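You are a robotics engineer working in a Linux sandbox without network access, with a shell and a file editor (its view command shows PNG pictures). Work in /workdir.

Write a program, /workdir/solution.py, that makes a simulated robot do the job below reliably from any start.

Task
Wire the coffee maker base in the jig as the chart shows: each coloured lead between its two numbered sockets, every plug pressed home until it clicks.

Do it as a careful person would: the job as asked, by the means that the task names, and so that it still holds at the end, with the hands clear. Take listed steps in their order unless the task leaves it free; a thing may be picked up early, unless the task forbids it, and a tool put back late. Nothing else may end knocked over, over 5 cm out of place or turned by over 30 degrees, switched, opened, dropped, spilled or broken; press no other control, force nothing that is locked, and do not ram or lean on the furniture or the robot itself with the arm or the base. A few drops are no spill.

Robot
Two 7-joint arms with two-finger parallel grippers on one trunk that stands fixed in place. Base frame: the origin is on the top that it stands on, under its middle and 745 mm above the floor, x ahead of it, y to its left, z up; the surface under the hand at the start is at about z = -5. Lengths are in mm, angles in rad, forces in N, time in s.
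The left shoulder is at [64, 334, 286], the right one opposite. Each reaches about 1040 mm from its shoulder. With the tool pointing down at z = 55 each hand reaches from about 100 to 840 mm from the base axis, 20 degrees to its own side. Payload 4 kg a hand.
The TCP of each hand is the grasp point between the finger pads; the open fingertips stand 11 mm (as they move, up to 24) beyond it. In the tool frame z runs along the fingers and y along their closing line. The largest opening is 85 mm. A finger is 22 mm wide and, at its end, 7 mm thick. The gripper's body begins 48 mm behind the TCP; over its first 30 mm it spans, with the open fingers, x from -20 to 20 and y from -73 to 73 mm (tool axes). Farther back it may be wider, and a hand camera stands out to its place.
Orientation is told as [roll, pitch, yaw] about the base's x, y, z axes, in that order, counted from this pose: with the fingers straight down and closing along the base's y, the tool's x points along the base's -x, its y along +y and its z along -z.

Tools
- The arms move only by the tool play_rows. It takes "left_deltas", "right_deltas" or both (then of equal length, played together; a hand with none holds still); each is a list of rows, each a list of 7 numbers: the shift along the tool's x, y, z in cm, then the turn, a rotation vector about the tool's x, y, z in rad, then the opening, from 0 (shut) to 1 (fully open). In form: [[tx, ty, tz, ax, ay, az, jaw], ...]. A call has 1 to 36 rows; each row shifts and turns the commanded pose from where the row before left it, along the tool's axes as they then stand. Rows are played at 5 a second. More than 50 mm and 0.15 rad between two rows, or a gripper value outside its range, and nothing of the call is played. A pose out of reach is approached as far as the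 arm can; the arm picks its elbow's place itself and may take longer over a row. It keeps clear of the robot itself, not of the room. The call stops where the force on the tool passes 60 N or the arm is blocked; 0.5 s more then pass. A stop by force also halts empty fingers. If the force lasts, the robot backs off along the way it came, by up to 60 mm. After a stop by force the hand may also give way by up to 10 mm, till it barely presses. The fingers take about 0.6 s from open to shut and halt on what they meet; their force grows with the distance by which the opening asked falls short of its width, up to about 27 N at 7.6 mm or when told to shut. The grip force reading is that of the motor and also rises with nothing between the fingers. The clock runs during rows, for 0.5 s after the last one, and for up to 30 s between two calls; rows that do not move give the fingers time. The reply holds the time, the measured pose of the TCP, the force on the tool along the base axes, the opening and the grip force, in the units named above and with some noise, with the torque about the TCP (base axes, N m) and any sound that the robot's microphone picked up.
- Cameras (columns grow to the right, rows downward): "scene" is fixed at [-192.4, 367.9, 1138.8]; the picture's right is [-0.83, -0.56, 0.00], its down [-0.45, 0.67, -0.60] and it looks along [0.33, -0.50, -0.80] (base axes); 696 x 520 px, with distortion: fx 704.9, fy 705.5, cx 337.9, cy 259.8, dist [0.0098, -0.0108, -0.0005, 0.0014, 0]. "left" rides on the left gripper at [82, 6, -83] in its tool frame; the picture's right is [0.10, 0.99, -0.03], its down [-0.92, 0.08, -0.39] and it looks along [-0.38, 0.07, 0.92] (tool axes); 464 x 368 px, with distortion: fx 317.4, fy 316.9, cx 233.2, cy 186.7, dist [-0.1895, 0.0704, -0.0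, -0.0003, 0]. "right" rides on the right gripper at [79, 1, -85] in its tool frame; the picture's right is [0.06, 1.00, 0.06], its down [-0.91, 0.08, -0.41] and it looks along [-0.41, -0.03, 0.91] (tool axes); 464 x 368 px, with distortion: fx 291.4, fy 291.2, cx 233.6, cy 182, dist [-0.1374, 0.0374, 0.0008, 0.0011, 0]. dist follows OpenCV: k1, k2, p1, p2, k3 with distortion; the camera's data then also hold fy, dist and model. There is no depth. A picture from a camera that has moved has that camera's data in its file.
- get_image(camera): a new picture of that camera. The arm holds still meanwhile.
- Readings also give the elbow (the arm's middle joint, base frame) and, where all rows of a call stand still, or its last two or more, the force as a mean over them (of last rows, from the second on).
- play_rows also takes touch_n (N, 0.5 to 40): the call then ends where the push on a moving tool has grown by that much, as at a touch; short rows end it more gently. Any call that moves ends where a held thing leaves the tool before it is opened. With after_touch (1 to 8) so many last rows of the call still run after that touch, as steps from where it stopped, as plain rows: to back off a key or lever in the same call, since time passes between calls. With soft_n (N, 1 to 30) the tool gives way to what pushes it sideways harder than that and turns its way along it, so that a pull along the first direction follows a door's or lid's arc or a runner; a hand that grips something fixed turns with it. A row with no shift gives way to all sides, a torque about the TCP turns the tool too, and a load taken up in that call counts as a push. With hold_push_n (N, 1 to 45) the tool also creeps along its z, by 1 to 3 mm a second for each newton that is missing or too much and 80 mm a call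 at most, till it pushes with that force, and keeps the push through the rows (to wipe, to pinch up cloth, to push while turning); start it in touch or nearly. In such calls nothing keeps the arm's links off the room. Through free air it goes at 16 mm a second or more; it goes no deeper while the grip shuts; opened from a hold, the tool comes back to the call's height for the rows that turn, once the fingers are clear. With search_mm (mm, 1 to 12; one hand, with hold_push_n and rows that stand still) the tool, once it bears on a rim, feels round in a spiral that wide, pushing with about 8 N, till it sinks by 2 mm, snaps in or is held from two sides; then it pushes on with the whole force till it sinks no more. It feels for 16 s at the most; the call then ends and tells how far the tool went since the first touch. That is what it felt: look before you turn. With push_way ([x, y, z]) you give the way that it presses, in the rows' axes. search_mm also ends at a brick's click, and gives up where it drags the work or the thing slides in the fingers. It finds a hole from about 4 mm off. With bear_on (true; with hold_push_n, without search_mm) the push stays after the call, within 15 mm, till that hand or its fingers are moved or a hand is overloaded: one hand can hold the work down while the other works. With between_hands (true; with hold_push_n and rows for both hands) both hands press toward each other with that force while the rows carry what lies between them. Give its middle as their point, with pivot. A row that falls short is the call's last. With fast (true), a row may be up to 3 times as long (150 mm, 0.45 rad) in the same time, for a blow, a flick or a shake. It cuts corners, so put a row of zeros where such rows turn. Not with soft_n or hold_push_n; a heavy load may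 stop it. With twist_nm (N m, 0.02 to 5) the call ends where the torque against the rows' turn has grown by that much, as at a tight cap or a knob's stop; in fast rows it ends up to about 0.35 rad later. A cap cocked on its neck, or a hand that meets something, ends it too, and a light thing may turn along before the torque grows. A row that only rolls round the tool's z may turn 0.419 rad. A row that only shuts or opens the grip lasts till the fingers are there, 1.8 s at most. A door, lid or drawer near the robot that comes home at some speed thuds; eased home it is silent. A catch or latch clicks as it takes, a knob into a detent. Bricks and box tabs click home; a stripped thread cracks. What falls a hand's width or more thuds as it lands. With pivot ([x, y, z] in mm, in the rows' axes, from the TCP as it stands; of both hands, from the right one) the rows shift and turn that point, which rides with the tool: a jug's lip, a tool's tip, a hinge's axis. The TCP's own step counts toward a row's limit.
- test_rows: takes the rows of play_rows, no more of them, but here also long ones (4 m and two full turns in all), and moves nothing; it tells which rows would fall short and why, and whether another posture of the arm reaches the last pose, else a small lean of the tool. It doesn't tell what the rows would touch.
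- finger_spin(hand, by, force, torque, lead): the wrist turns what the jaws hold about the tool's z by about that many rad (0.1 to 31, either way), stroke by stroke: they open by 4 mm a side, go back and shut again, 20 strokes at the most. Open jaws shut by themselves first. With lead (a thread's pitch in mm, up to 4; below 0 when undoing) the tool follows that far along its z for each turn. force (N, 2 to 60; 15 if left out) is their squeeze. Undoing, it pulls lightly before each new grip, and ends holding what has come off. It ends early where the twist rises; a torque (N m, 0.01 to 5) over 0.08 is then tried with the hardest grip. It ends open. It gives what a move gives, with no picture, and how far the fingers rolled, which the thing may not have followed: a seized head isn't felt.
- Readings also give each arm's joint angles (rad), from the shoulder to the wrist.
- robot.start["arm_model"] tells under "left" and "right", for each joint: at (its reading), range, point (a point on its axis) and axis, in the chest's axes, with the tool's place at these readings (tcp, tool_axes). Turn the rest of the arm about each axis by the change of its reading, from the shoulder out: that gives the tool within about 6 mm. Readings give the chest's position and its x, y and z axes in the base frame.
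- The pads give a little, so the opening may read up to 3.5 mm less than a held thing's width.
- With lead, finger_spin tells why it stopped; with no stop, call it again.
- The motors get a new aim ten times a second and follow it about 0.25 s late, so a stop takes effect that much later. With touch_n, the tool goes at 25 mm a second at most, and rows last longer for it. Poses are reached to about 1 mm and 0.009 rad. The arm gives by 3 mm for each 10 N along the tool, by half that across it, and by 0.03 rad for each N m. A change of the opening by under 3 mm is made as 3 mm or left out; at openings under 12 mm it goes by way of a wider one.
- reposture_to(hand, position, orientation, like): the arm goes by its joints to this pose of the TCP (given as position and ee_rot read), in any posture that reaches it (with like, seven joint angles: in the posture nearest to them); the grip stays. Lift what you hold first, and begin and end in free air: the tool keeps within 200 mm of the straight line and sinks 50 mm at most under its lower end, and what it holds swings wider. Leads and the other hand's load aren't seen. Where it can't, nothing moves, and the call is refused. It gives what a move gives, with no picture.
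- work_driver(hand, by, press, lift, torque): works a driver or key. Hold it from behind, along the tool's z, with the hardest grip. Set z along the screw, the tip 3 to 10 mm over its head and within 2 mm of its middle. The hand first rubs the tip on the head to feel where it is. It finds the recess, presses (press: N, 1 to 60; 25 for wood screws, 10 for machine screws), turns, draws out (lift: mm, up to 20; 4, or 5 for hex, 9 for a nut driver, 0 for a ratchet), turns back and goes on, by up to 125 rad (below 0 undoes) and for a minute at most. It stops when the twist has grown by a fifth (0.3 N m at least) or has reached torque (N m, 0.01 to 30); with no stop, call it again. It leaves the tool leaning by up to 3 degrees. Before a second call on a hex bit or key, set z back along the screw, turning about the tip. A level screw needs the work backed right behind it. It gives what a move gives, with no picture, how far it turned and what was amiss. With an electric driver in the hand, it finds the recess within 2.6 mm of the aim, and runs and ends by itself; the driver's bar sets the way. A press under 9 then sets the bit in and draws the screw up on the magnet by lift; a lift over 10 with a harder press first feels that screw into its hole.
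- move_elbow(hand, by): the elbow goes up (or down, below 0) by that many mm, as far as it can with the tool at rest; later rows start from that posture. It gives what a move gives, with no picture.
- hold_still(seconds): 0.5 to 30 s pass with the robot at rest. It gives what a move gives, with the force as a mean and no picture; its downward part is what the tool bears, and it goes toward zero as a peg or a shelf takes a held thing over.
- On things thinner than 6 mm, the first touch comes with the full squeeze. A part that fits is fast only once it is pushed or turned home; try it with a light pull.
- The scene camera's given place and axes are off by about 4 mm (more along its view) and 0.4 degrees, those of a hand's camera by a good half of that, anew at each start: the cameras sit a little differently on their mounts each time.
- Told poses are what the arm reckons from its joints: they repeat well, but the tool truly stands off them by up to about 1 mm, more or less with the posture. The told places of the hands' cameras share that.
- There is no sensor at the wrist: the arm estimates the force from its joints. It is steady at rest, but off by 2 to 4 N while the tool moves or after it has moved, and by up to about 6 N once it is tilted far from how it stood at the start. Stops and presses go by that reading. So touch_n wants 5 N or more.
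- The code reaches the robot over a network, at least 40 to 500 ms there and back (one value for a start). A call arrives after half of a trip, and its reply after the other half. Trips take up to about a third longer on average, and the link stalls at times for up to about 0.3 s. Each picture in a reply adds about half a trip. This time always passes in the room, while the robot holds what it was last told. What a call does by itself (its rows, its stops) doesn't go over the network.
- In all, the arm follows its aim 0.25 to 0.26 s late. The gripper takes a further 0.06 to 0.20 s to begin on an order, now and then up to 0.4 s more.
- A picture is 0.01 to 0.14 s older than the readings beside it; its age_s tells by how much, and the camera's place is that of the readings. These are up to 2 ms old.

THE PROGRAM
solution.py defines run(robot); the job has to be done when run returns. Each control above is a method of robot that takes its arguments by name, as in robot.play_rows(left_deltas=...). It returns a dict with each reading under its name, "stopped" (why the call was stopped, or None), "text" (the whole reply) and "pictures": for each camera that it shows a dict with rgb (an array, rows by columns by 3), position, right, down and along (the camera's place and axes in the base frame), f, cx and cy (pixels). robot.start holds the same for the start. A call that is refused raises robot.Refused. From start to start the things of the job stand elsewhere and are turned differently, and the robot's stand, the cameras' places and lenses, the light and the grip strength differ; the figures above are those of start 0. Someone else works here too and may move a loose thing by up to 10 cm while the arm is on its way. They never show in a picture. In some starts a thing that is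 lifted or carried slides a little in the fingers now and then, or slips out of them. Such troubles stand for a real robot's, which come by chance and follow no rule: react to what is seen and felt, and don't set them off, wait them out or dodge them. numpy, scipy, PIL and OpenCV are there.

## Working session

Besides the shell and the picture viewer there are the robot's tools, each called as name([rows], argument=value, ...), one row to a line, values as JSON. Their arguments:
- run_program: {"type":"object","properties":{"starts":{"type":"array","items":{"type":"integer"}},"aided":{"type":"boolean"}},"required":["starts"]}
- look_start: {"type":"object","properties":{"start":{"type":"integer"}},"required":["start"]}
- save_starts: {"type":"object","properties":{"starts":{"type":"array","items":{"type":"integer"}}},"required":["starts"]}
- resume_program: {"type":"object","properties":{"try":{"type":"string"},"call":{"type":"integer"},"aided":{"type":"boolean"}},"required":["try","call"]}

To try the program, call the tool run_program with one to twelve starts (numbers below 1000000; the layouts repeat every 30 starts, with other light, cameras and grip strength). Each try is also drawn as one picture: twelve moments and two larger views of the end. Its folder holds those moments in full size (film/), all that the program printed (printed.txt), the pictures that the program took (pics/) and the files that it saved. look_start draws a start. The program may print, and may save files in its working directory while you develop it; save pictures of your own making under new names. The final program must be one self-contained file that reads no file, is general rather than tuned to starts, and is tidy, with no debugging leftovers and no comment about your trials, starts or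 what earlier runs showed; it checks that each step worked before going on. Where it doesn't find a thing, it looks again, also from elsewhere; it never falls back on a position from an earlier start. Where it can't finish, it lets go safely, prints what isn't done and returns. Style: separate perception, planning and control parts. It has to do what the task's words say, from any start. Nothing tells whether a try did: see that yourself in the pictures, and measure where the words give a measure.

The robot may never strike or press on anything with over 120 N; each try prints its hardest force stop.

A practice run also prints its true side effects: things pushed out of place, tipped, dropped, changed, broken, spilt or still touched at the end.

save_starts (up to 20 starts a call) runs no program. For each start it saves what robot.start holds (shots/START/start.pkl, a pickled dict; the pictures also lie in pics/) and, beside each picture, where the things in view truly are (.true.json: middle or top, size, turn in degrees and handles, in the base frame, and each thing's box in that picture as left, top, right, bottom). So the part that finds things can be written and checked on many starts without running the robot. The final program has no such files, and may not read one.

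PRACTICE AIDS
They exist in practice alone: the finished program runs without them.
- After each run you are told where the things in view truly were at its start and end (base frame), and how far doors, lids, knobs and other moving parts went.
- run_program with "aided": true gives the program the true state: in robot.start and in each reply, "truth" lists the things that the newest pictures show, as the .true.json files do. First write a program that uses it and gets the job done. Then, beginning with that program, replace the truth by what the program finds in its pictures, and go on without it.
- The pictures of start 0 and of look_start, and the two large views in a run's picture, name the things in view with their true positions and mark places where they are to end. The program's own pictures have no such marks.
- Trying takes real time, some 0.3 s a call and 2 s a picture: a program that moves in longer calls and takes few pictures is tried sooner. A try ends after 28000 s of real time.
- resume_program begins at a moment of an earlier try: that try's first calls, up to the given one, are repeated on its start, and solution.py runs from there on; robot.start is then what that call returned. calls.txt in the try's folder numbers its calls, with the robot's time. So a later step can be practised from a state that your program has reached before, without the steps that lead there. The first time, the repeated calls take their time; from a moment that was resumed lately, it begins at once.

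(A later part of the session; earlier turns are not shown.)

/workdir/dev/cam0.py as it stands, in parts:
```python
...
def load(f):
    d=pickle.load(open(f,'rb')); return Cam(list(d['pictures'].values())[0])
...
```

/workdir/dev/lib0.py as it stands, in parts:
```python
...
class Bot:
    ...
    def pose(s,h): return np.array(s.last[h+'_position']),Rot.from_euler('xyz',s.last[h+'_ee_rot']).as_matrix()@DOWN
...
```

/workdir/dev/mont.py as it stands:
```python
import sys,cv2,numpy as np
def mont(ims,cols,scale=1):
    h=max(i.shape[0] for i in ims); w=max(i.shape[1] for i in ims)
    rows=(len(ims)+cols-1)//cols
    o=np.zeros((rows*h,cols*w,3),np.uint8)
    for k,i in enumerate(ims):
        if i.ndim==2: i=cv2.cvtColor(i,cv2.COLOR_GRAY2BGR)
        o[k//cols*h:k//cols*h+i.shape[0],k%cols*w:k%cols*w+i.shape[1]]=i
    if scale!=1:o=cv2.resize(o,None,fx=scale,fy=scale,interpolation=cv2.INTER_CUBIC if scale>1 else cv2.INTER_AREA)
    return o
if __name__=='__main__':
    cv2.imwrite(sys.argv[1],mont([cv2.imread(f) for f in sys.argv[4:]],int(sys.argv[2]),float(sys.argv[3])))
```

View /workdir/dev/m1.png

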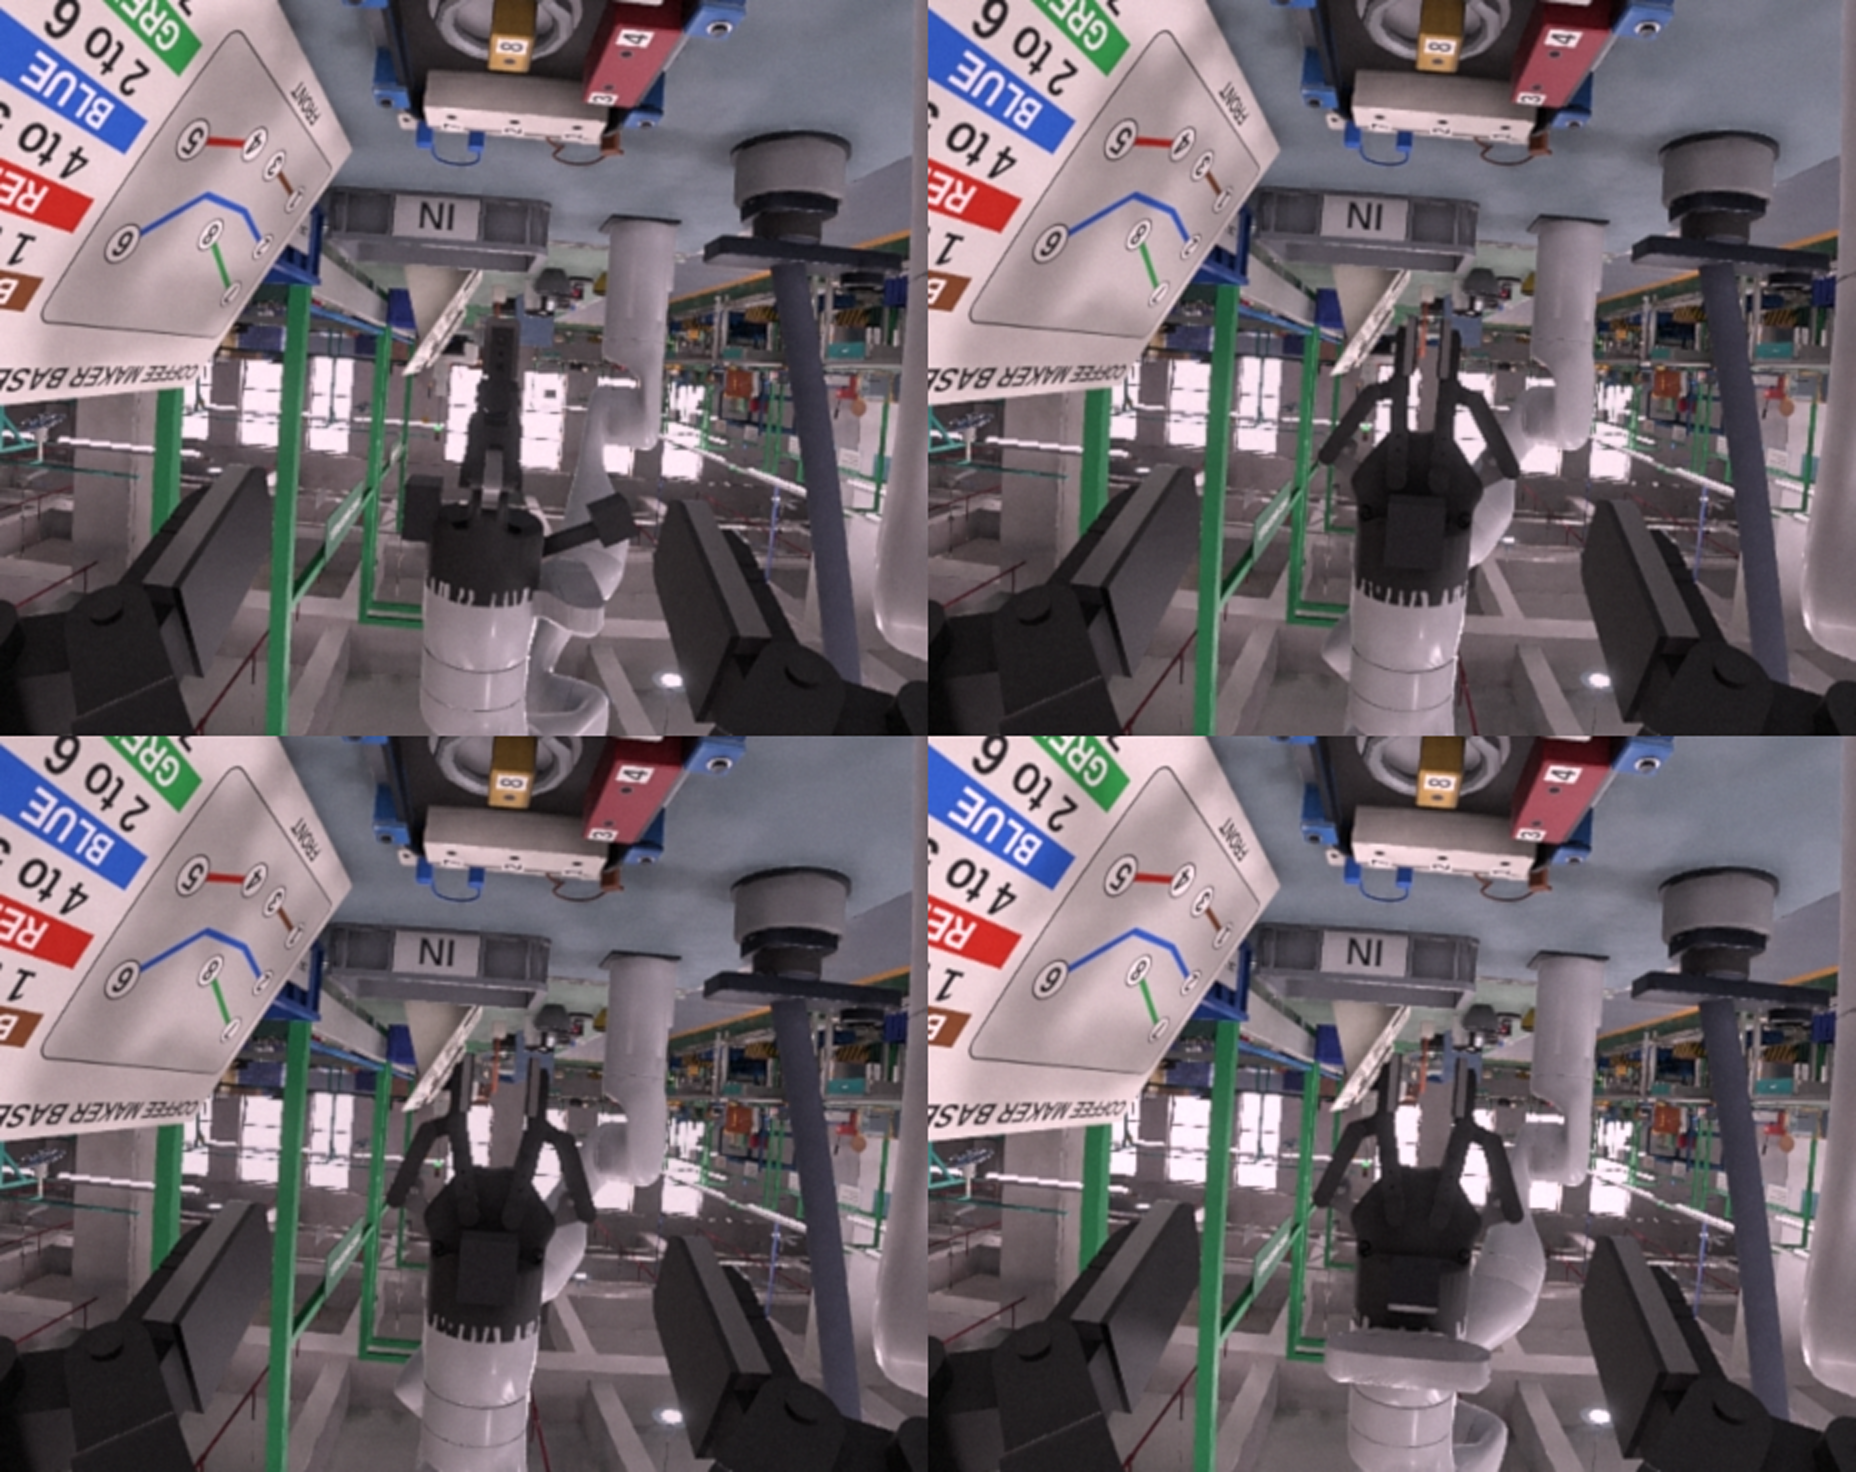

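View /workdir/dev/m2.png

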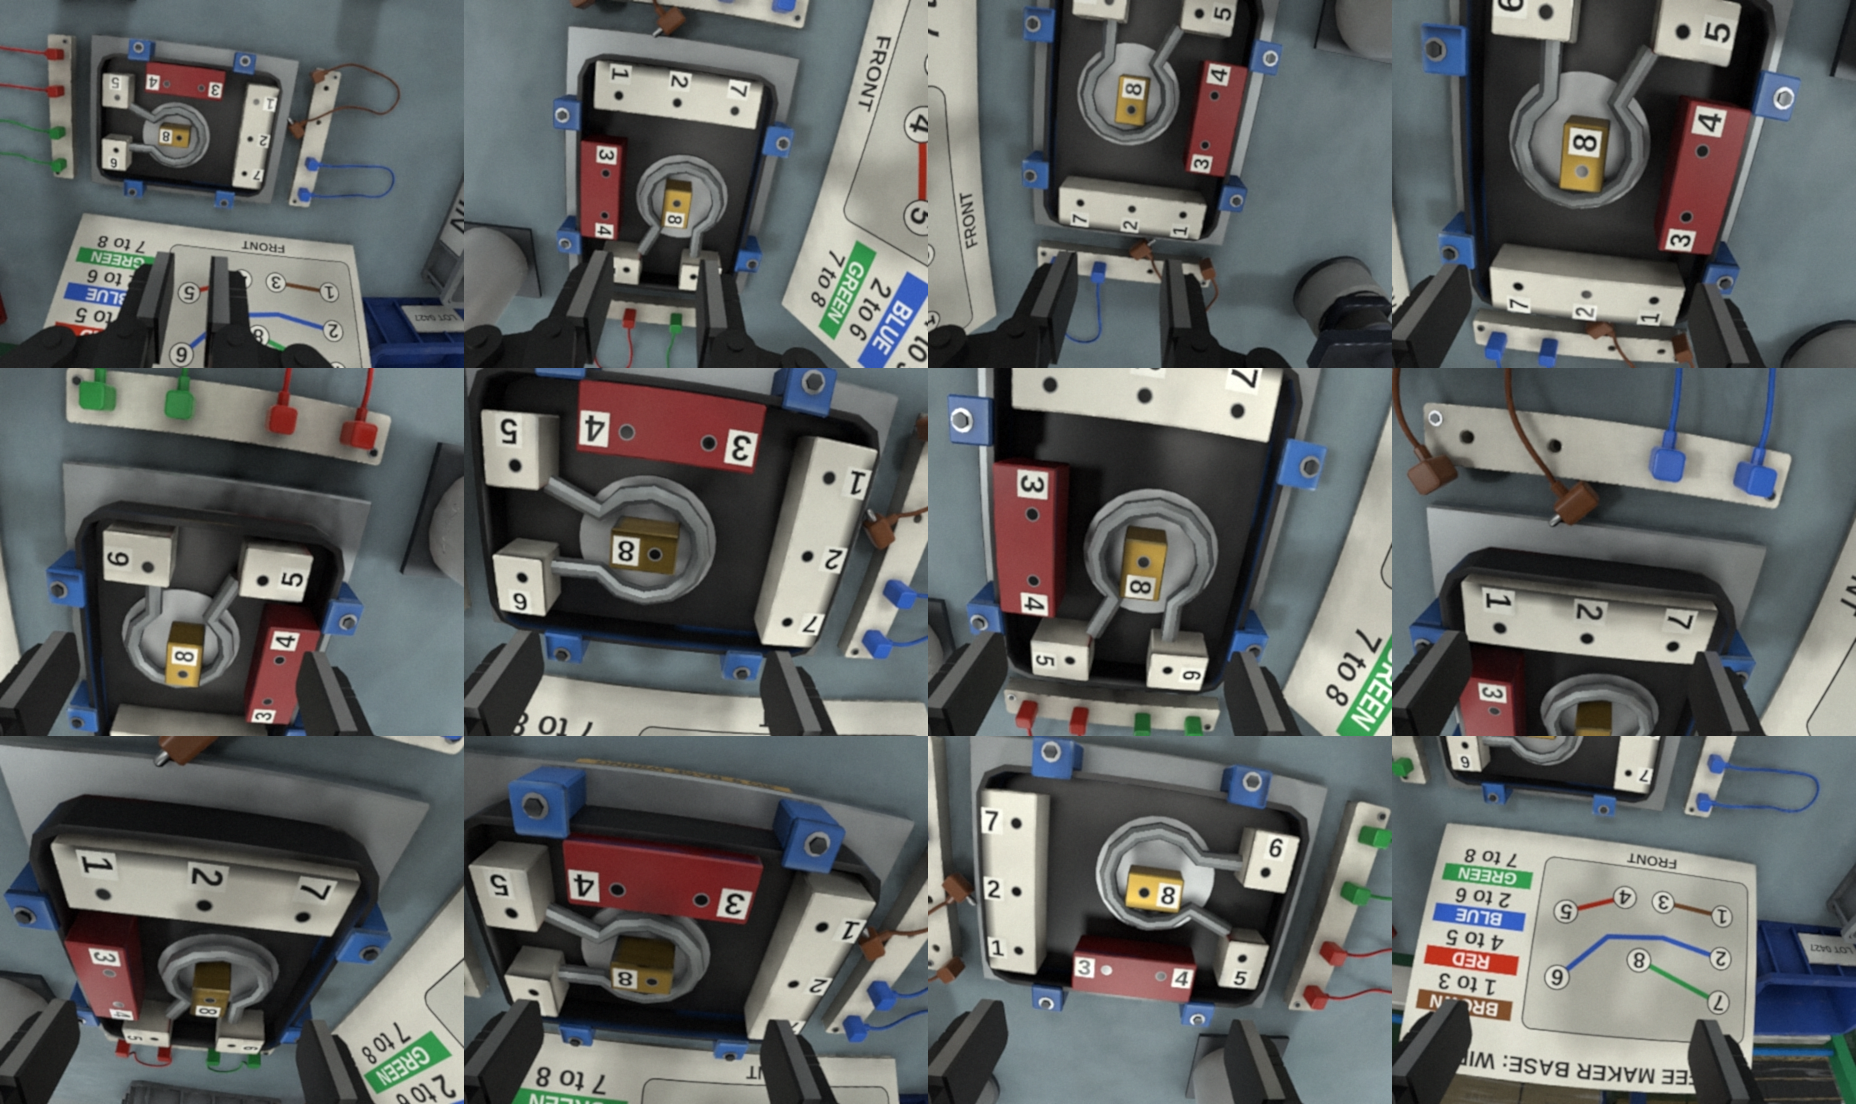

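```bash
cd /workdir; mkdir -p src; cat > src/10_geometry.py <<'E'
# =============================================================================
# Geometry
# =============================================================================

UP = np.array([0.0, 0.0, 1.0])
TOOL_DOWN = np.diag([-1.0, 1.0, -1.0])
CORNERS = np.array(list(itertools.product((-1.0, 1.0), repeat=3)))


def norm(v):
    return np.linalg.norm(v, axis=-1)


def unit(v):
    v = np.asarray(v, float)
    return v / np.maximum(norm(v), 1e-9)[..., None]


def wrap(angle):
    return (angle + np.pi) % (2 * np.pi) - np.pi


def rot(vector):
    return Rotation.from_rotvec(vector).as_matrix()


def rot_z(angle):
    return rot(np.multiply.outer(angle, UP))


def rot_vector(matrix):
    return Rotation.from_matrix(matrix).as_rotvec()


def swing(a, b):
    """The smallest rotation that takes the unit vector a to b."""
    axis = np.cross(a, b)
    angle = np.arctan2(norm(axis), np.sum(np.multiply(a, b), -1))
    return rot(unit(axis) * np.asarray(angle)[..., None])


def heading(v):
    return np.arctan2(v[..., 1], v[..., 0])


def level(angle):
    """The level unit vector with this heading."""
    return np.stack([np.cos(angle), np.sin(angle), np.zeros_like(angle)], -1)


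class Pose:
    """A rigid frame: origin p, and its axes as the columns of R."""

    def __init__(self, p=(0.0, 0.0, 0.0), R=None):
        self.p = np.array(p, float)
        self.R = np.eye(3) if R is None else np.array(R, float)

    def __matmul__(self, other):
        return Pose(self.p + self.R @ other.p, self.R @ other.R)

    def inverse(self):
        return Pose(-self.R.T @ self.p, self.R.T)

    def outward(self, points):
        return np.asarray(points, float) @ self.R.T + self.p

    def inward(self, points):
        return (np.asarray(points, float) - self.p) @ self.R

    def shifted(self, by):
        return Pose(self.p + by, self.R)

    def nudged(self, twist):
        """Shifted by twist[:3] and turned by twist[3:], both in its own axes."""
        return self @ Pose(twist[:3], rot(twist[3:6]))

    def angle_to(self, other):
        return float(norm(rot_vector(self.R.T @ other.R)))


class Box:
    """A solid box, given by two opposite corners in a frame."""

    def __init__(self, frame, low, high):
        low, high = np.asarray(low, float), np.asarray(high, float)
        self.pose = Pose(frame.outward((low + high) / 2), frame.R)
        self.half = np.abs(high - low) / 2

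    def distance(self, points):
        """Signed distance of points from the surface."""
        q = np.abs(self.pose.inward(points)) - self.half
        return norm(np.maximum(q, 0)) + np.minimum(q.max(-1), 0)

    def hides(self, eye, points, grown=0.0):
        """Whether the box lies between the eye and each point."""
        start = self.pose.inward(eye)
        way = self.pose.inward(points) - start
        way = np.where(np.abs(way) < 1e-9, 1e-9, way)
        a, b = (-self.half - grown - start) / way, (self.half + grown - start) / way
        enter, leave = np.minimum(a, b).max(-1), np.maximum(a, b).min(-1)
        return (enter < leave) & (enter < 1) & (leave > 0)


E
cat > src/30_view.py <<'E'
# =============================================================================
# Perception
# =============================================================================

class Mount:
    """How a hand camera truly sits, as a twist away from its told place."""

    def __init__(self):
        self.twist = np.zeros(6)


class View:
    """One picture of a hand camera, with the hand's state when it was taken."""

    def __init__(self, picture, mount, tool, opening):
        self.rgb = np.ascontiguousarray(picture["rgb"], np.uint8)
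        self.size = np.array(self.rgb.shape[1::-1])
        self.focal = np.array([picture["f"], picture.get("fy", picture["f"])], float)
        self.centre = np.array([picture["cx"], picture["cy"]], float)
        self.lens = np.array(picture.get("dist", np.zeros(5)), float)
        u, _, v = np.linalg.svd(np.array([picture[k] for k in ("right", "down", "along")], float).T)
        self.told = Pose(picture["position"], u @ v)
        self.mount, self.tool, self.opening = mount, tool, opening
        self.drift = np.zeros(6)
        self.sockets = {}
        self.update()

    def update(self):
        self.pose = self.told.nudged(self.mount.twist + self.drift)

    def pixels(self, local):
        """Pixels of points in the camera's own frame."""
        k1, k2, p1, p2, k3 = self.lens
        flat = np.clip(local[..., :2] / np.maximum(local[..., 2:], 1e-3), -1.5, 1.5)
        x, y = flat[..., 0], flat[..., 1]
        r2 = x * x + y * y
        gain = 1 + r2 * (k1 + r2 * (k2 + r2 * k3))
        bent = np.stack([x * gain + 2 * p1 * x * y + p2 * (r2 + 2 * x * x),
                         y * gain + 2 * p2 * x * y + p1 * (r2 + 2 * y * y)], -1)
        return np.where(r2[..., None] < 1.7, bent, 2 * flat) * self.focal + self.centre

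    def project(self, points):
        return self.pixels(self.pose.inward(points))

    def rays(self, pixels):
        flat = ((np.asarray(pixels, float) - self.centre) / self.focal).reshape(-1, 1, 2)
        flat = cv2.undistortPointsIter(flat, np.eye(3), self.lens, None, None, (3, 30, 1e-8))
        local = np.c_[flat.reshape(-1, 2), np.ones(len(flat))]
        return unit(local @ self.pose.R.T).reshape(np.shape(pixels)[:-1] + (3,))

    def on_plane(self, pixels, point, normal=UP):
        rays = self.rays(pixels)
        return self.pose.p + rays * (np.dot(point - self.pose.p, normal) / (rays @ normal))[..., None]

    def mm_per_pixel(self, point):
        return norm(point - self.pose.p) / self.focal[0]

    @functools.cached_property
    def unhidden(self):
        """1 where the hand's own fingers don't cover the picture."""
        mask = np.ones(self.rgb.shape[:2], np.float32)
        for box in finger_boxes(self.tool, self.opening):
            outline = self.project(box.pose.outward(CORNERS * (box.half + 0.7)))
            cv2.fillConvexPoly(mask, cv2.convexHull(np.round(outline).astype(np.int32)), 0)
        return mask

    def shows(self, points):
        return sample(self.unhidden, self.project(points)) > 0.99


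def sample(image, pixels):
    """Interpolated values of an image; 0 outside it."""
    flat = np.asarray(pixels, np.float32).reshape(-1, 2)
    grid = np.resize(flat, (len(flat) // 512 + 1, 512, 2))
    values = cv2.remap(image, grid, None, cv2.INTER_LINEAR)
    values = values.reshape((-1,) + image.shape[2:])[:len(flat)]
    return values.reshape(np.shape(pixels)[:-1] + image.shape[2:])


def plane_grid(frame, half_x, half_y, step):
    """Points of a frame's x-y plane: rows along y, columns along x."""
    x, y = np.meshgrid(*(step * np.arange(-round(h / step), round(h / step) + 1) for h in (half_x, half_y)))
    return frame.outward(np.stack([x, y, np.zeros_like(x)], -1))


E
cat > src/00_head.py <<'E'
"""Wires the coffee maker base in its jig as the chart shows.

Lengths are in mm, angles in rad and forces in N; places are in the base frame
unless a name says otherwise.
"""

import functools
import itertools
from dataclasses import dataclass, field

import cv2
import numpy as np
from scipy import ndimage
from scipy.optimize import least_squares, linear_sum_assignment
from scipy.spatial.transform import Rotation

E
cat > dev/common.py <<'E'
import glob,pickle,sys,json,time
sys.path.insert(0,'/workdir/dev')
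for _f in sorted(glob.glob('/workdir/src/*.py')): exec(compile(open(_f).read(),_f,'exec'))
from mont import mont
np.set_printoptions(precision=2,suppress=True,linewidth=160)
def save(name,rgb): cv2.imwrite('/workdir/dev/'+name+'.png',np.ascontiguousarray(rgb[...,::-1]) if rgb.ndim==3 else rgb)
def gridded(v,frame,hx,hy,step,g=10):
    im=np.ascontiguousarray(sample(v.rgb,v.project(plane_grid(frame,hx,hy,step))))
    im=(255*(im/255.)**.7).astype(np.uint8); o=im.copy()
    for x in range(-hx//g*g+g,hx,g):
        X=int(round((x+hx)/step)); cv2.line(o,(X,0),(X,9999),(255,255,0),1)
        if x%(2*g)==0: cv2.putText(im,str(x),(X-10,12),0,.4,(255,0,255),1); cv2.putText(o,str(x),(X-10,12),0,.4,(255,0,255),1)
    for y in range(-hy//g*g+g,hy,g):
        Y=int(round((y+hy)/step)); cv2.line(o,(0,Y),(9999,Y),(255,255,0),1)
        if y%(2*g)==0: cv2.putText(im,str(y),(0,Y+4),0,.4,(255,0,255),1); cv2.putText(o,str(y),(0,Y+4),0,.4,(255,0,255),1)
    return cv2.addWeighted(im,.75,o,.25,0)
E
cat > dev/t1.py <<'E'
from common import *
def L(n,d='007_start0'): return View(list(pickle.load(open(f'../runs/{d}/{n}.pkl','rb'))['pictures'].values())[0],Mount(),None,85)
R=np.array([[1,0,0],[0,0,-1],[0,1,0.]]).T
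save('m1',mont([gridded(L(n),Pose([269.5,-170.2,217+80],R),120,120,.35) for n in('g0','g1','g3')],3))
E
cd dev; python3 t1.py
```

```text
(no output)
```

View /workdir/dev/m1.png

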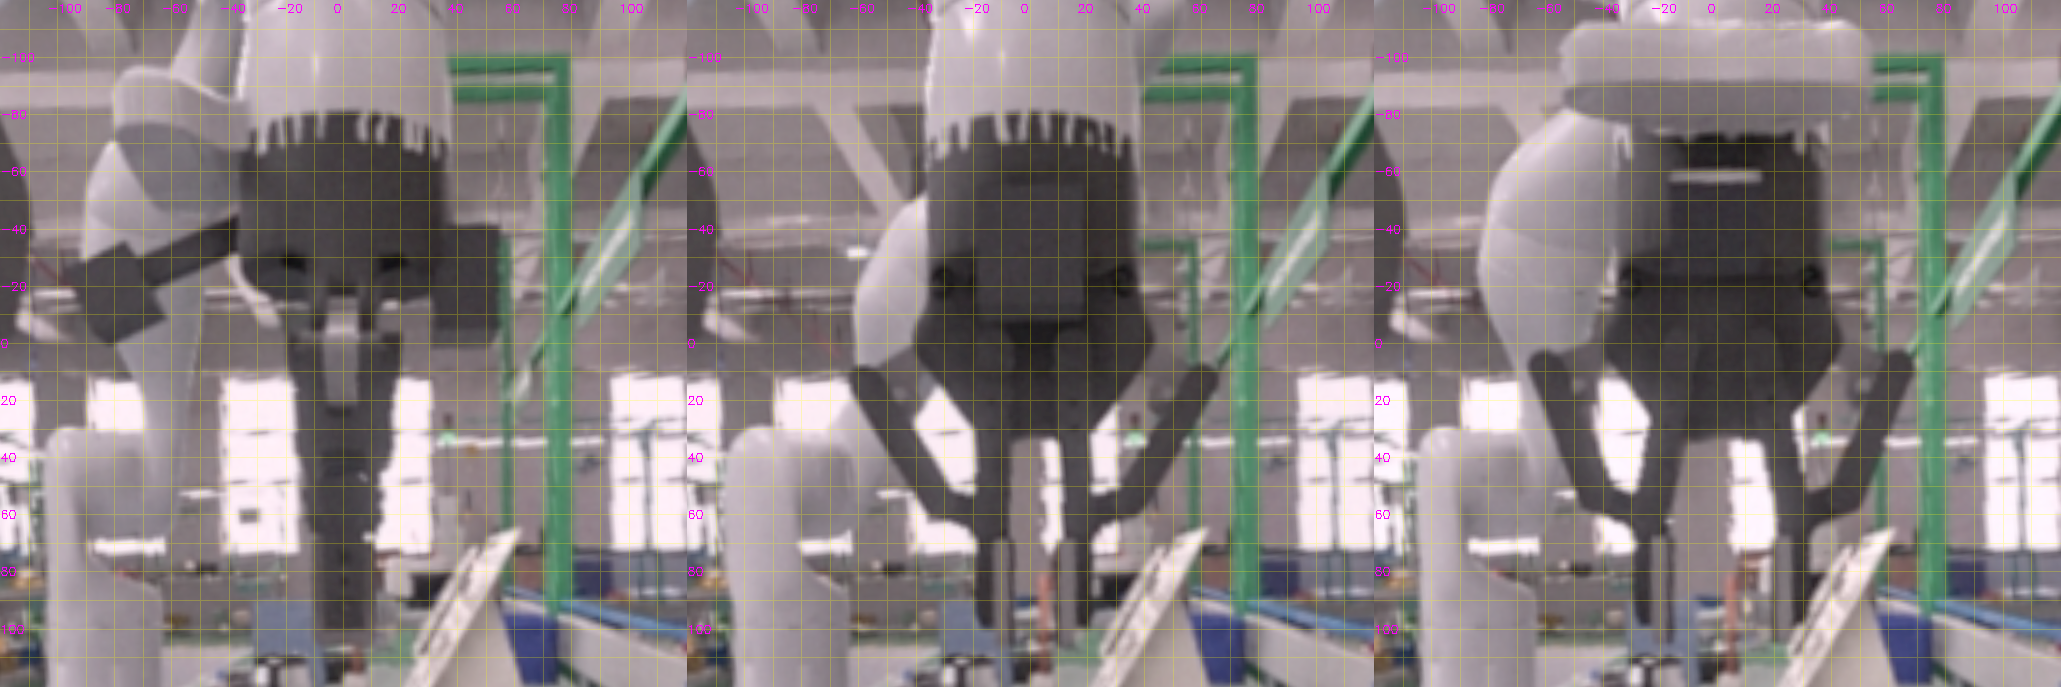

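```bash
cd /workdir/dev; cat > t1.py <<'E'
from common import *
def L(n,d='007_start0'): return View(list(pickle.load(open(f'../runs/{d}/{n}.pkl','rb'))['pictures'].values())[0],Mount(),None,85)
if __name__=='__main__':
  M=[]
  for s in range(30):
    d=pickle.load(open(f'../shots/{s}/start.pkl','rb'))
    for h in('left','right'):
        T=Pose(d[h+'_position'],Rotation.from_euler('xyz',d[h+'_ee_rot']).as_matrix()@TOOL_DOWN); v=View(d['pictures'][h],Mount(),T,85); m=T.inverse()@v.told
        M.append([*m.p,*m.R[:,2],*m.R[:,0],v.focal[0],*v.lens[:2]])
  print(np.min(M,0),np.max(M,0),sep='\n')
  S=np.array([[224.8,-120],[271.4,-122],[316.7,-123.9],[215.2,-186.9],[213.8,-228.4],[234.1,-288.3],[300.4,-290.7],[277.6,-210]])-[1.6,1.2]
  ims=[]
  for n in ['j0','j1','j2','j4','j5','j7','j9']:
    v=L(n)
    for s in S: ims.append(sample(v.rgb,v.project(plane_grid(Pose([*s,42]),10,10,.15))))
  save('m1',mont(ims,8))
E
python3 t1.py
```

```text
[ 73.3   -5.8  -87.8   -0.5   -0.07   0.86  -0.11   0.99  -0.09 291.4   -0.19   0.02]
[ 85.1    6.5  -79.4   -0.35   0.07   0.94   0.1    1.     0.1  378.8   -0.11   0.07]
```

View /workdir/dev/m1.png

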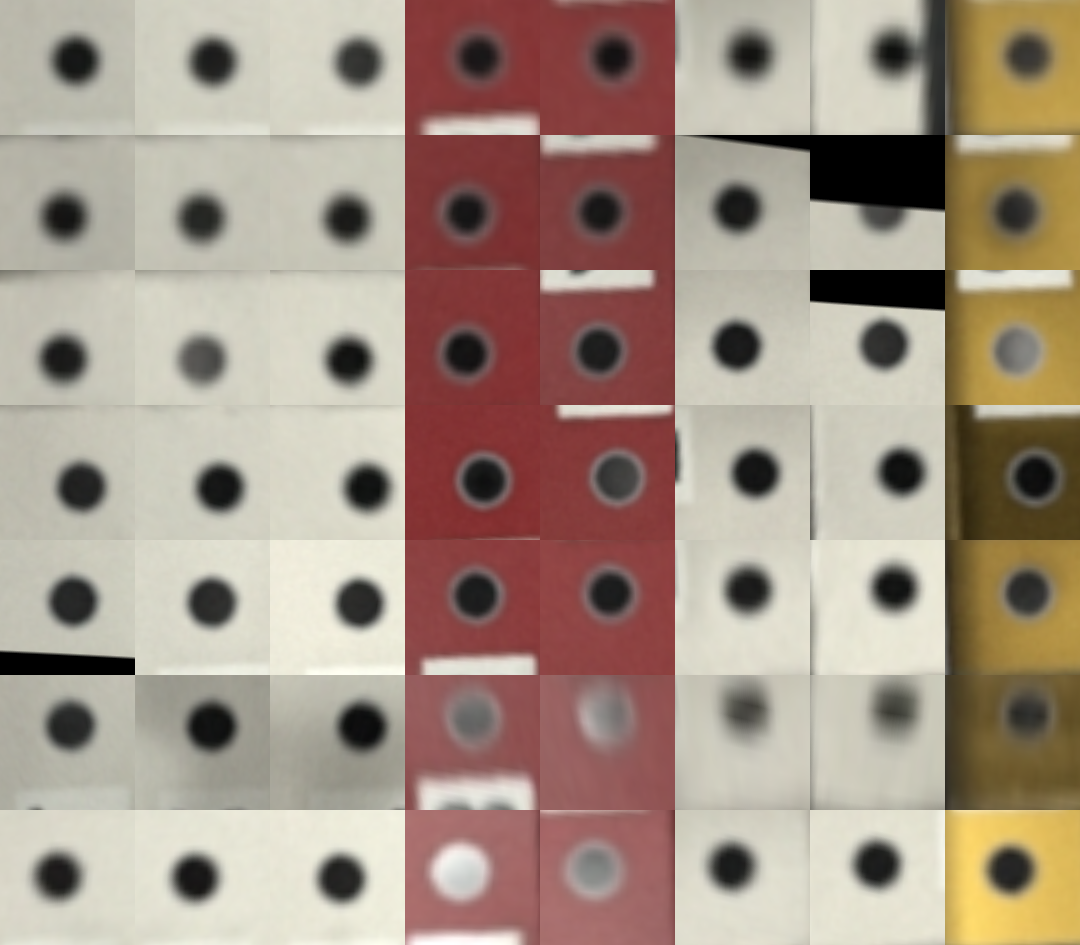

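```bash
cd /workdir; cat > src/32_sockets.py <<'E'
def find_socket(view, guess, scale, reach):
    """The pixel of the round socket near a guessed place, or None if it isn't plainly seen."""
    slant = unit(view.pose.p - guess)[2]
    if slant < 0.4 or view.mm_per_pixel(guess) / slant > 1.9 or not view.shows(guess):
        return None
    step, span = 0.25, 6.0 * scale
    image = view.rgb.astype(np.float32)
    grid = plane_grid(Pose(guess), reach + span, reach + span, step)
    patch = sample(image, view.project(grid))
    spots = plane_grid(Pose(), span, span, step)
    inside = (norm(spots) < span).astype(np.float32)
    disc = np.clip(0.5 + (SOCKET_RADIUS * scale - norm(spots)) / 1.5, 0, 1).astype(np.float32)
    disc = (disc - (disc * inside).sum() / inside.sum()) * inside
    spread = cv2.filter2D(patch ** 2, -1, inside) - cv2.filter2D(patch, -1, inside) ** 2 / inside.sum()
    match = (cv2.filter2D(patch, -1, disc) ** 2).sum(-1) / (spread.sum(-1) + 30 * inside.sum())
    match[norm(grid - guess) > reach] = 0
    centre = grid[np.unravel_index(match.argmax(), match.shape)]

    spots = spots[inside > 0]
    rings = np.clip(1 - np.abs(norm(spots)[:, None] / span * 8 - np.arange(9)), 0, None)
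    basis = np.linalg.qr(np.c_[rings, spots[:, :2]])[0]

    def colours(shift):
        return sample(image, view.project(centre + spots + shift))

    def unround(shift):
        values = colours(shift)
        return (values - basis @ (basis.T @ values)).ravel()

    for _ in range(4):
        slopes = [(unround(d) - unround(-d)) / 0.6 for d in 0.3 * np.eye(3)[:2]]
        centre[:2] -= np.clip(np.linalg.lstsq(np.transpose(slopes), unround(0), rcond=None)[0], -0.5, 0.5)
    contrast = colours(0).var(0).mean()
    if contrast < 60 or unround(0).var() > 0.07 * contrast or not view.shows(centre + spots).all():
        return None
    return view.project(centre)


E
cat > src/20_models.py <<'E'
SOCKET_RADIUS=3.6
def fingertip_reach(opening):
    """How far the fingertips stand beyond the TCP."""
    return np.sqrt(57.15 ** 2 - (opening / 2 - 5.0) ** 2) - 33.0


def finger_boxes(tool, opening):
    tip, pad = fingertip_reach(opening), opening / 2
    parts = [(11, 0, 7, -6, 0), (11, 0, 13.5, -38, -5), (14, 0, 17, -44, -36), (18, 0, 30, -60, -42),
             (20, -3, 45, -80, -55)]
    return [Box(tool, (-x, side * (pad + y0), tip + z0), (x, side * (pad + y1), tip + z1))
            for side in (-1, 1) for x, y0, y1, z0, z1 in parts]
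E
cd dev; cat > t2.py <<'E'
from common import *
d=pickle.load(open('../shots/0/start.pkl','rb')); h='left'
T=Pose(d[h+'_position'],Rotation.from_euler('xyz',d[h+'_ee_rot']).as_matrix()@TOOL_DOWN); m=T.inverse()@View(d['pictures'][h],Mount(),T,85).told
M=Mount()
def L(n,d='007_start0',w=85):
    v=View(list(pickle.load(open(f'../runs/{d}/{n}.pkl','rb'))['pictures'].values())[0],M,None,w); v.tool=v.told@m.inverse(); return v
V=[L('over',w=14.4),L('j0',w=34.4),L('j1',w=34.4)]+[L(f'j{i}') for i in range(2,10)]+[L(f'a{i}','004_start0') for i in range(5)]
S=np.c_[np.array([[224.8,-120],[271.4,-122],[215.2,-186.9],[213.8,-228.4],[234.1,-288.3],[300.4,-290.7],[316.7,-123.9],[277.6,-210]])-[1.6,1.2],[42]*8]
obs=[(v,k,find_socket(v,S[k].copy(),1.035,5)) for v in V for k in range(8)]; obs=[o for o in obs if o[2] is not None]
def res(x):
    M.twist=x[:6]*[1,1,1,.002,.002,.002]
    for v in V: v.update()
    P=x[6:].reshape(8,3)
    return np.r_[np.concatenate([(v.project(P[k])-uv)*v.mm_per_pixel(P[k]) for v,k,uv in obs])/.15,x[:6]/2]
o=least_squares(res,np.r_[np.zeros(6),S.ravel()],loss='soft_l1'); r=res(o.x)[:-6]*.15
J=Pose([267.25,-205.7,-5],rot_z(-.0365))
if __name__=='__main__':
  print(len(obs),o.x[:6],r.std(),np.abs(r).max(),np.sqrt(np.diag(np.linalg.inv(o.jac.T@o.jac)))[:9])
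  print(o.x[6:].reshape(8,3)); print(J.inward(o.x[6:].reshape(8,3))/1.035)
  class SP(Pose):
    def outward(s,p): return Pose.outward(s,np.array(p)*1.035)
  F=lambda z,y=0:SP(J.outward([0,y,z*1.035]),J.R)
  save('m1',mont([gridded(V[11],F(46),120,200,.4),gridded(V[11],F(10),120,200,.4),gridded(V[2],F(46),120,200,.4)],3))
  save('m2',mont([(v.rgb*(.6+.4*v.unhidden[...,None])+(1-v.unhidden[...,None])*[50,0,0]).astype(np.uint8) for v in V[:4]],4))
E
python3 t2.py
```

```text
93 [-0.74 -2.36  0.89 -1.39 -0.17 -1.04] 0.11302268129320318 0.47900582756831966 [0.08 0.12 0.21 0.13 0.15 0.21 0.06 0.06 0.22]
[[ 223.74 -121.03   42.32]
 [ 270.35 -122.76   42.38]
 [ 213.99 -188.07   42.39]
 [ 212.49 -229.47   42.37]
 [ 233.11 -289.34   42.32]
 [ 300.38 -291.88   42.44]
 [ 316.93 -124.49   42.44]
 [ 277.41 -211.18   42.41]]
[[-45.    80.22  45.72]
 [  0.07  80.19  45.77]
 [-52.04  15.15  45.78]
 [-52.04 -24.88  45.77]
 [-30.01 -81.96  45.72]
 [ 35.03 -82.04  45.84]
 [ 45.11  80.16  45.83]
 [ 10.    -4.94  45.8 ]]
```

View /workdir/dev/m1.png

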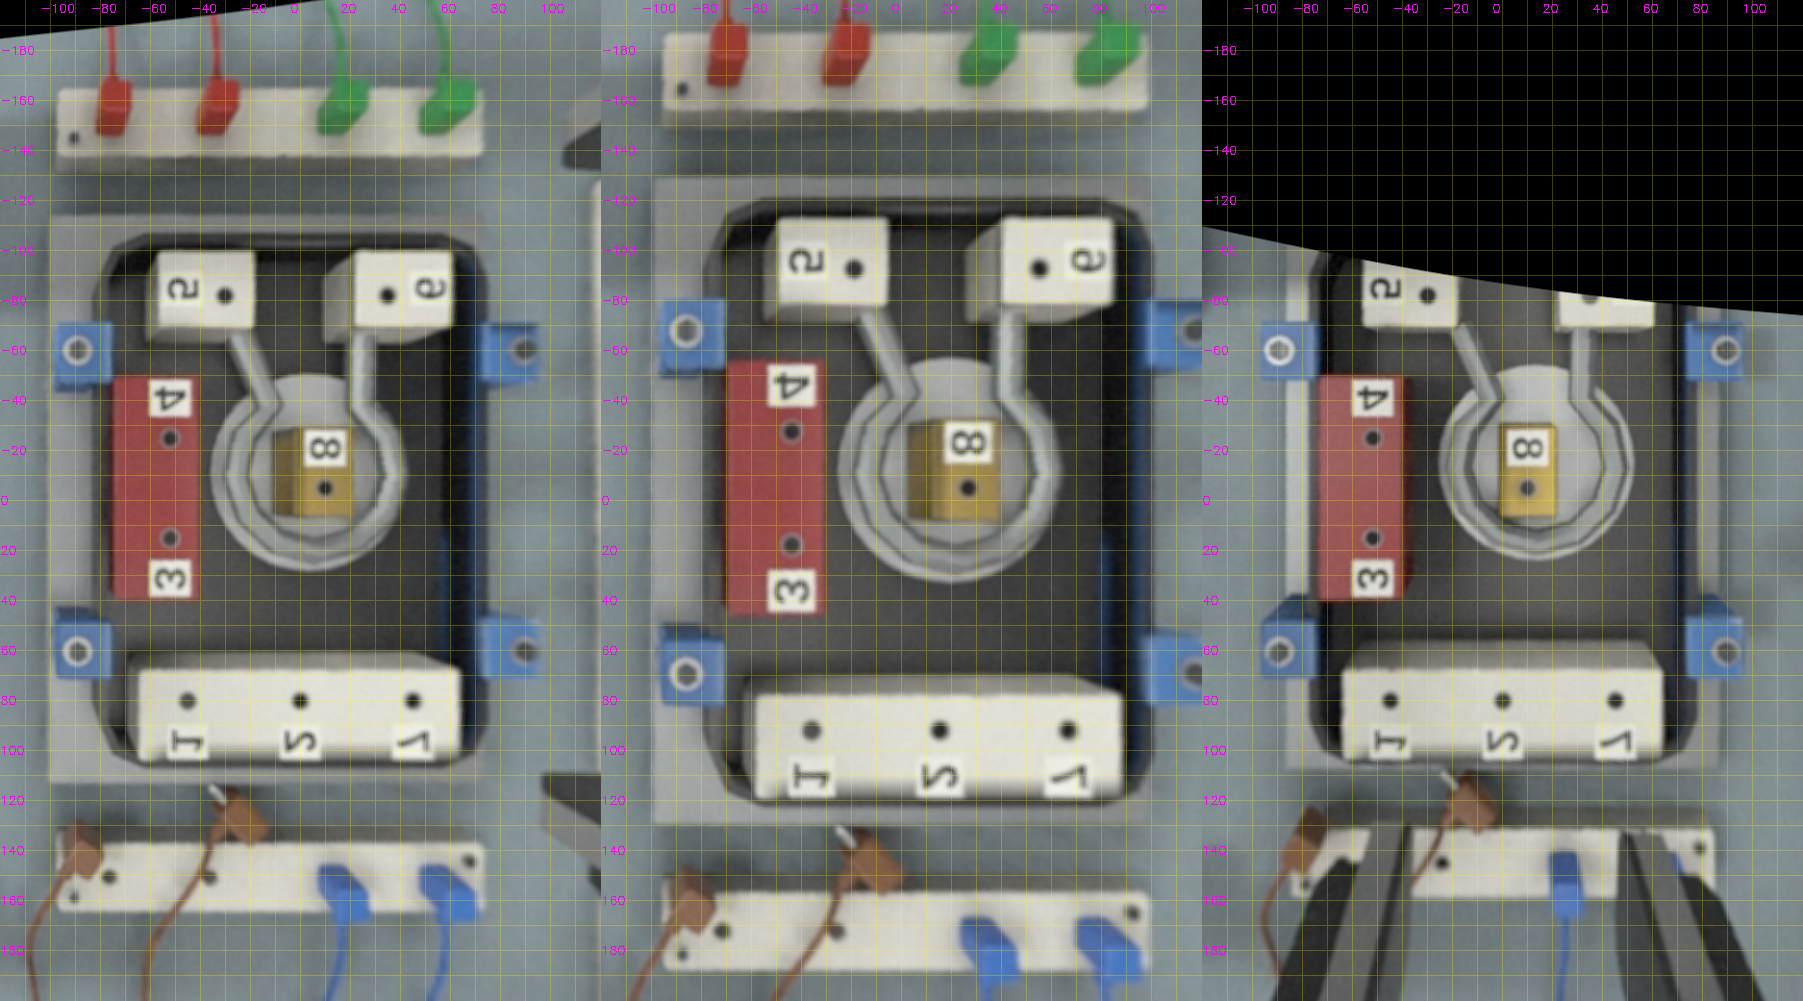

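View /workdir/dev/m2.png

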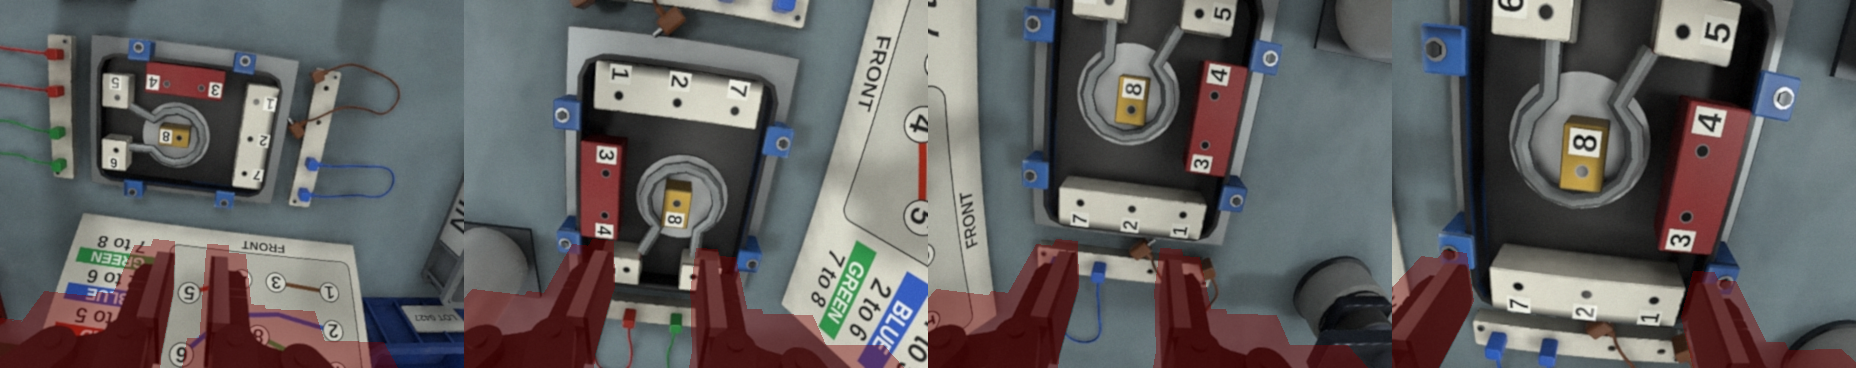

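```bash
cd /workdir/dev; cat > t3.py <<'E'
from t2 import *
ch=L('chart'); ov=V[0]
def tri(obs):
    A=0;b=0
    for c,uv in obs:
        r=c.rays(np.array(uv,float)); Mx=np.eye(3)-np.outer(r,r); A=A+Mx;b=b+Mx@c.pose.p
    return np.linalg.solve(A,b)
C=Pose([532,-148,-5.2],rot_z(np.radians(-3)))
for n,a,b in [('1',(329,291),(1722,914)),('3',(276,283),(1663,902)),('2',(328,329),(1720,958)),('6',(180,354),(1557,976)),('bl',(353,247),(1755,865)),('br',(83,214),(1447,824))]:
    print(n,C.inward(tri([(ov,a),(ch,np.subtract(b,(1392,736)))])))
a=np.radians(60)
F=C@Pose([-100.5,0,0],np.array([[0,-1,0],[-np.cos(a),0,-np.sin(a)],[np.sin(a),0,-np.cos(a)]]).T)@Pose([0,-160,0])
g=gridded(ch,F,240,180,.55)
v=L('j6'); w=L('a1','005_start0')
class SP(Pose):
    def outward(s,p): return Pose.outward(s,np.array(p)*1.035)
P=J.outward([27*1.035,175,16*1.035])
ims=[gridded(v,SP(P+[0,0,z*1.035],J.R),20,20,.125,g=5) for z in (18.5,9.5)]+[gridded(w,SP([252,-59,10],rot_z(np.radians(33))),20,20,.125,g=5),gridded(v,SP([252,-59,10],rot_z(np.radians(33))),20,20,.125,g=5)]
save('m1',mont([g,mont(ims,2)],2))
E
python3 t3.py
```

```text
1 [-43.46 178.76  57.08]
3 [-54.66  87.99  61.51]
2 [-37.85 160.21 132.47]
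6 [  5.67 -40.08 156.85]
bl [-66.65 251.66 -47.  ]
br [ -92.41 -224.17   -2.32]
```

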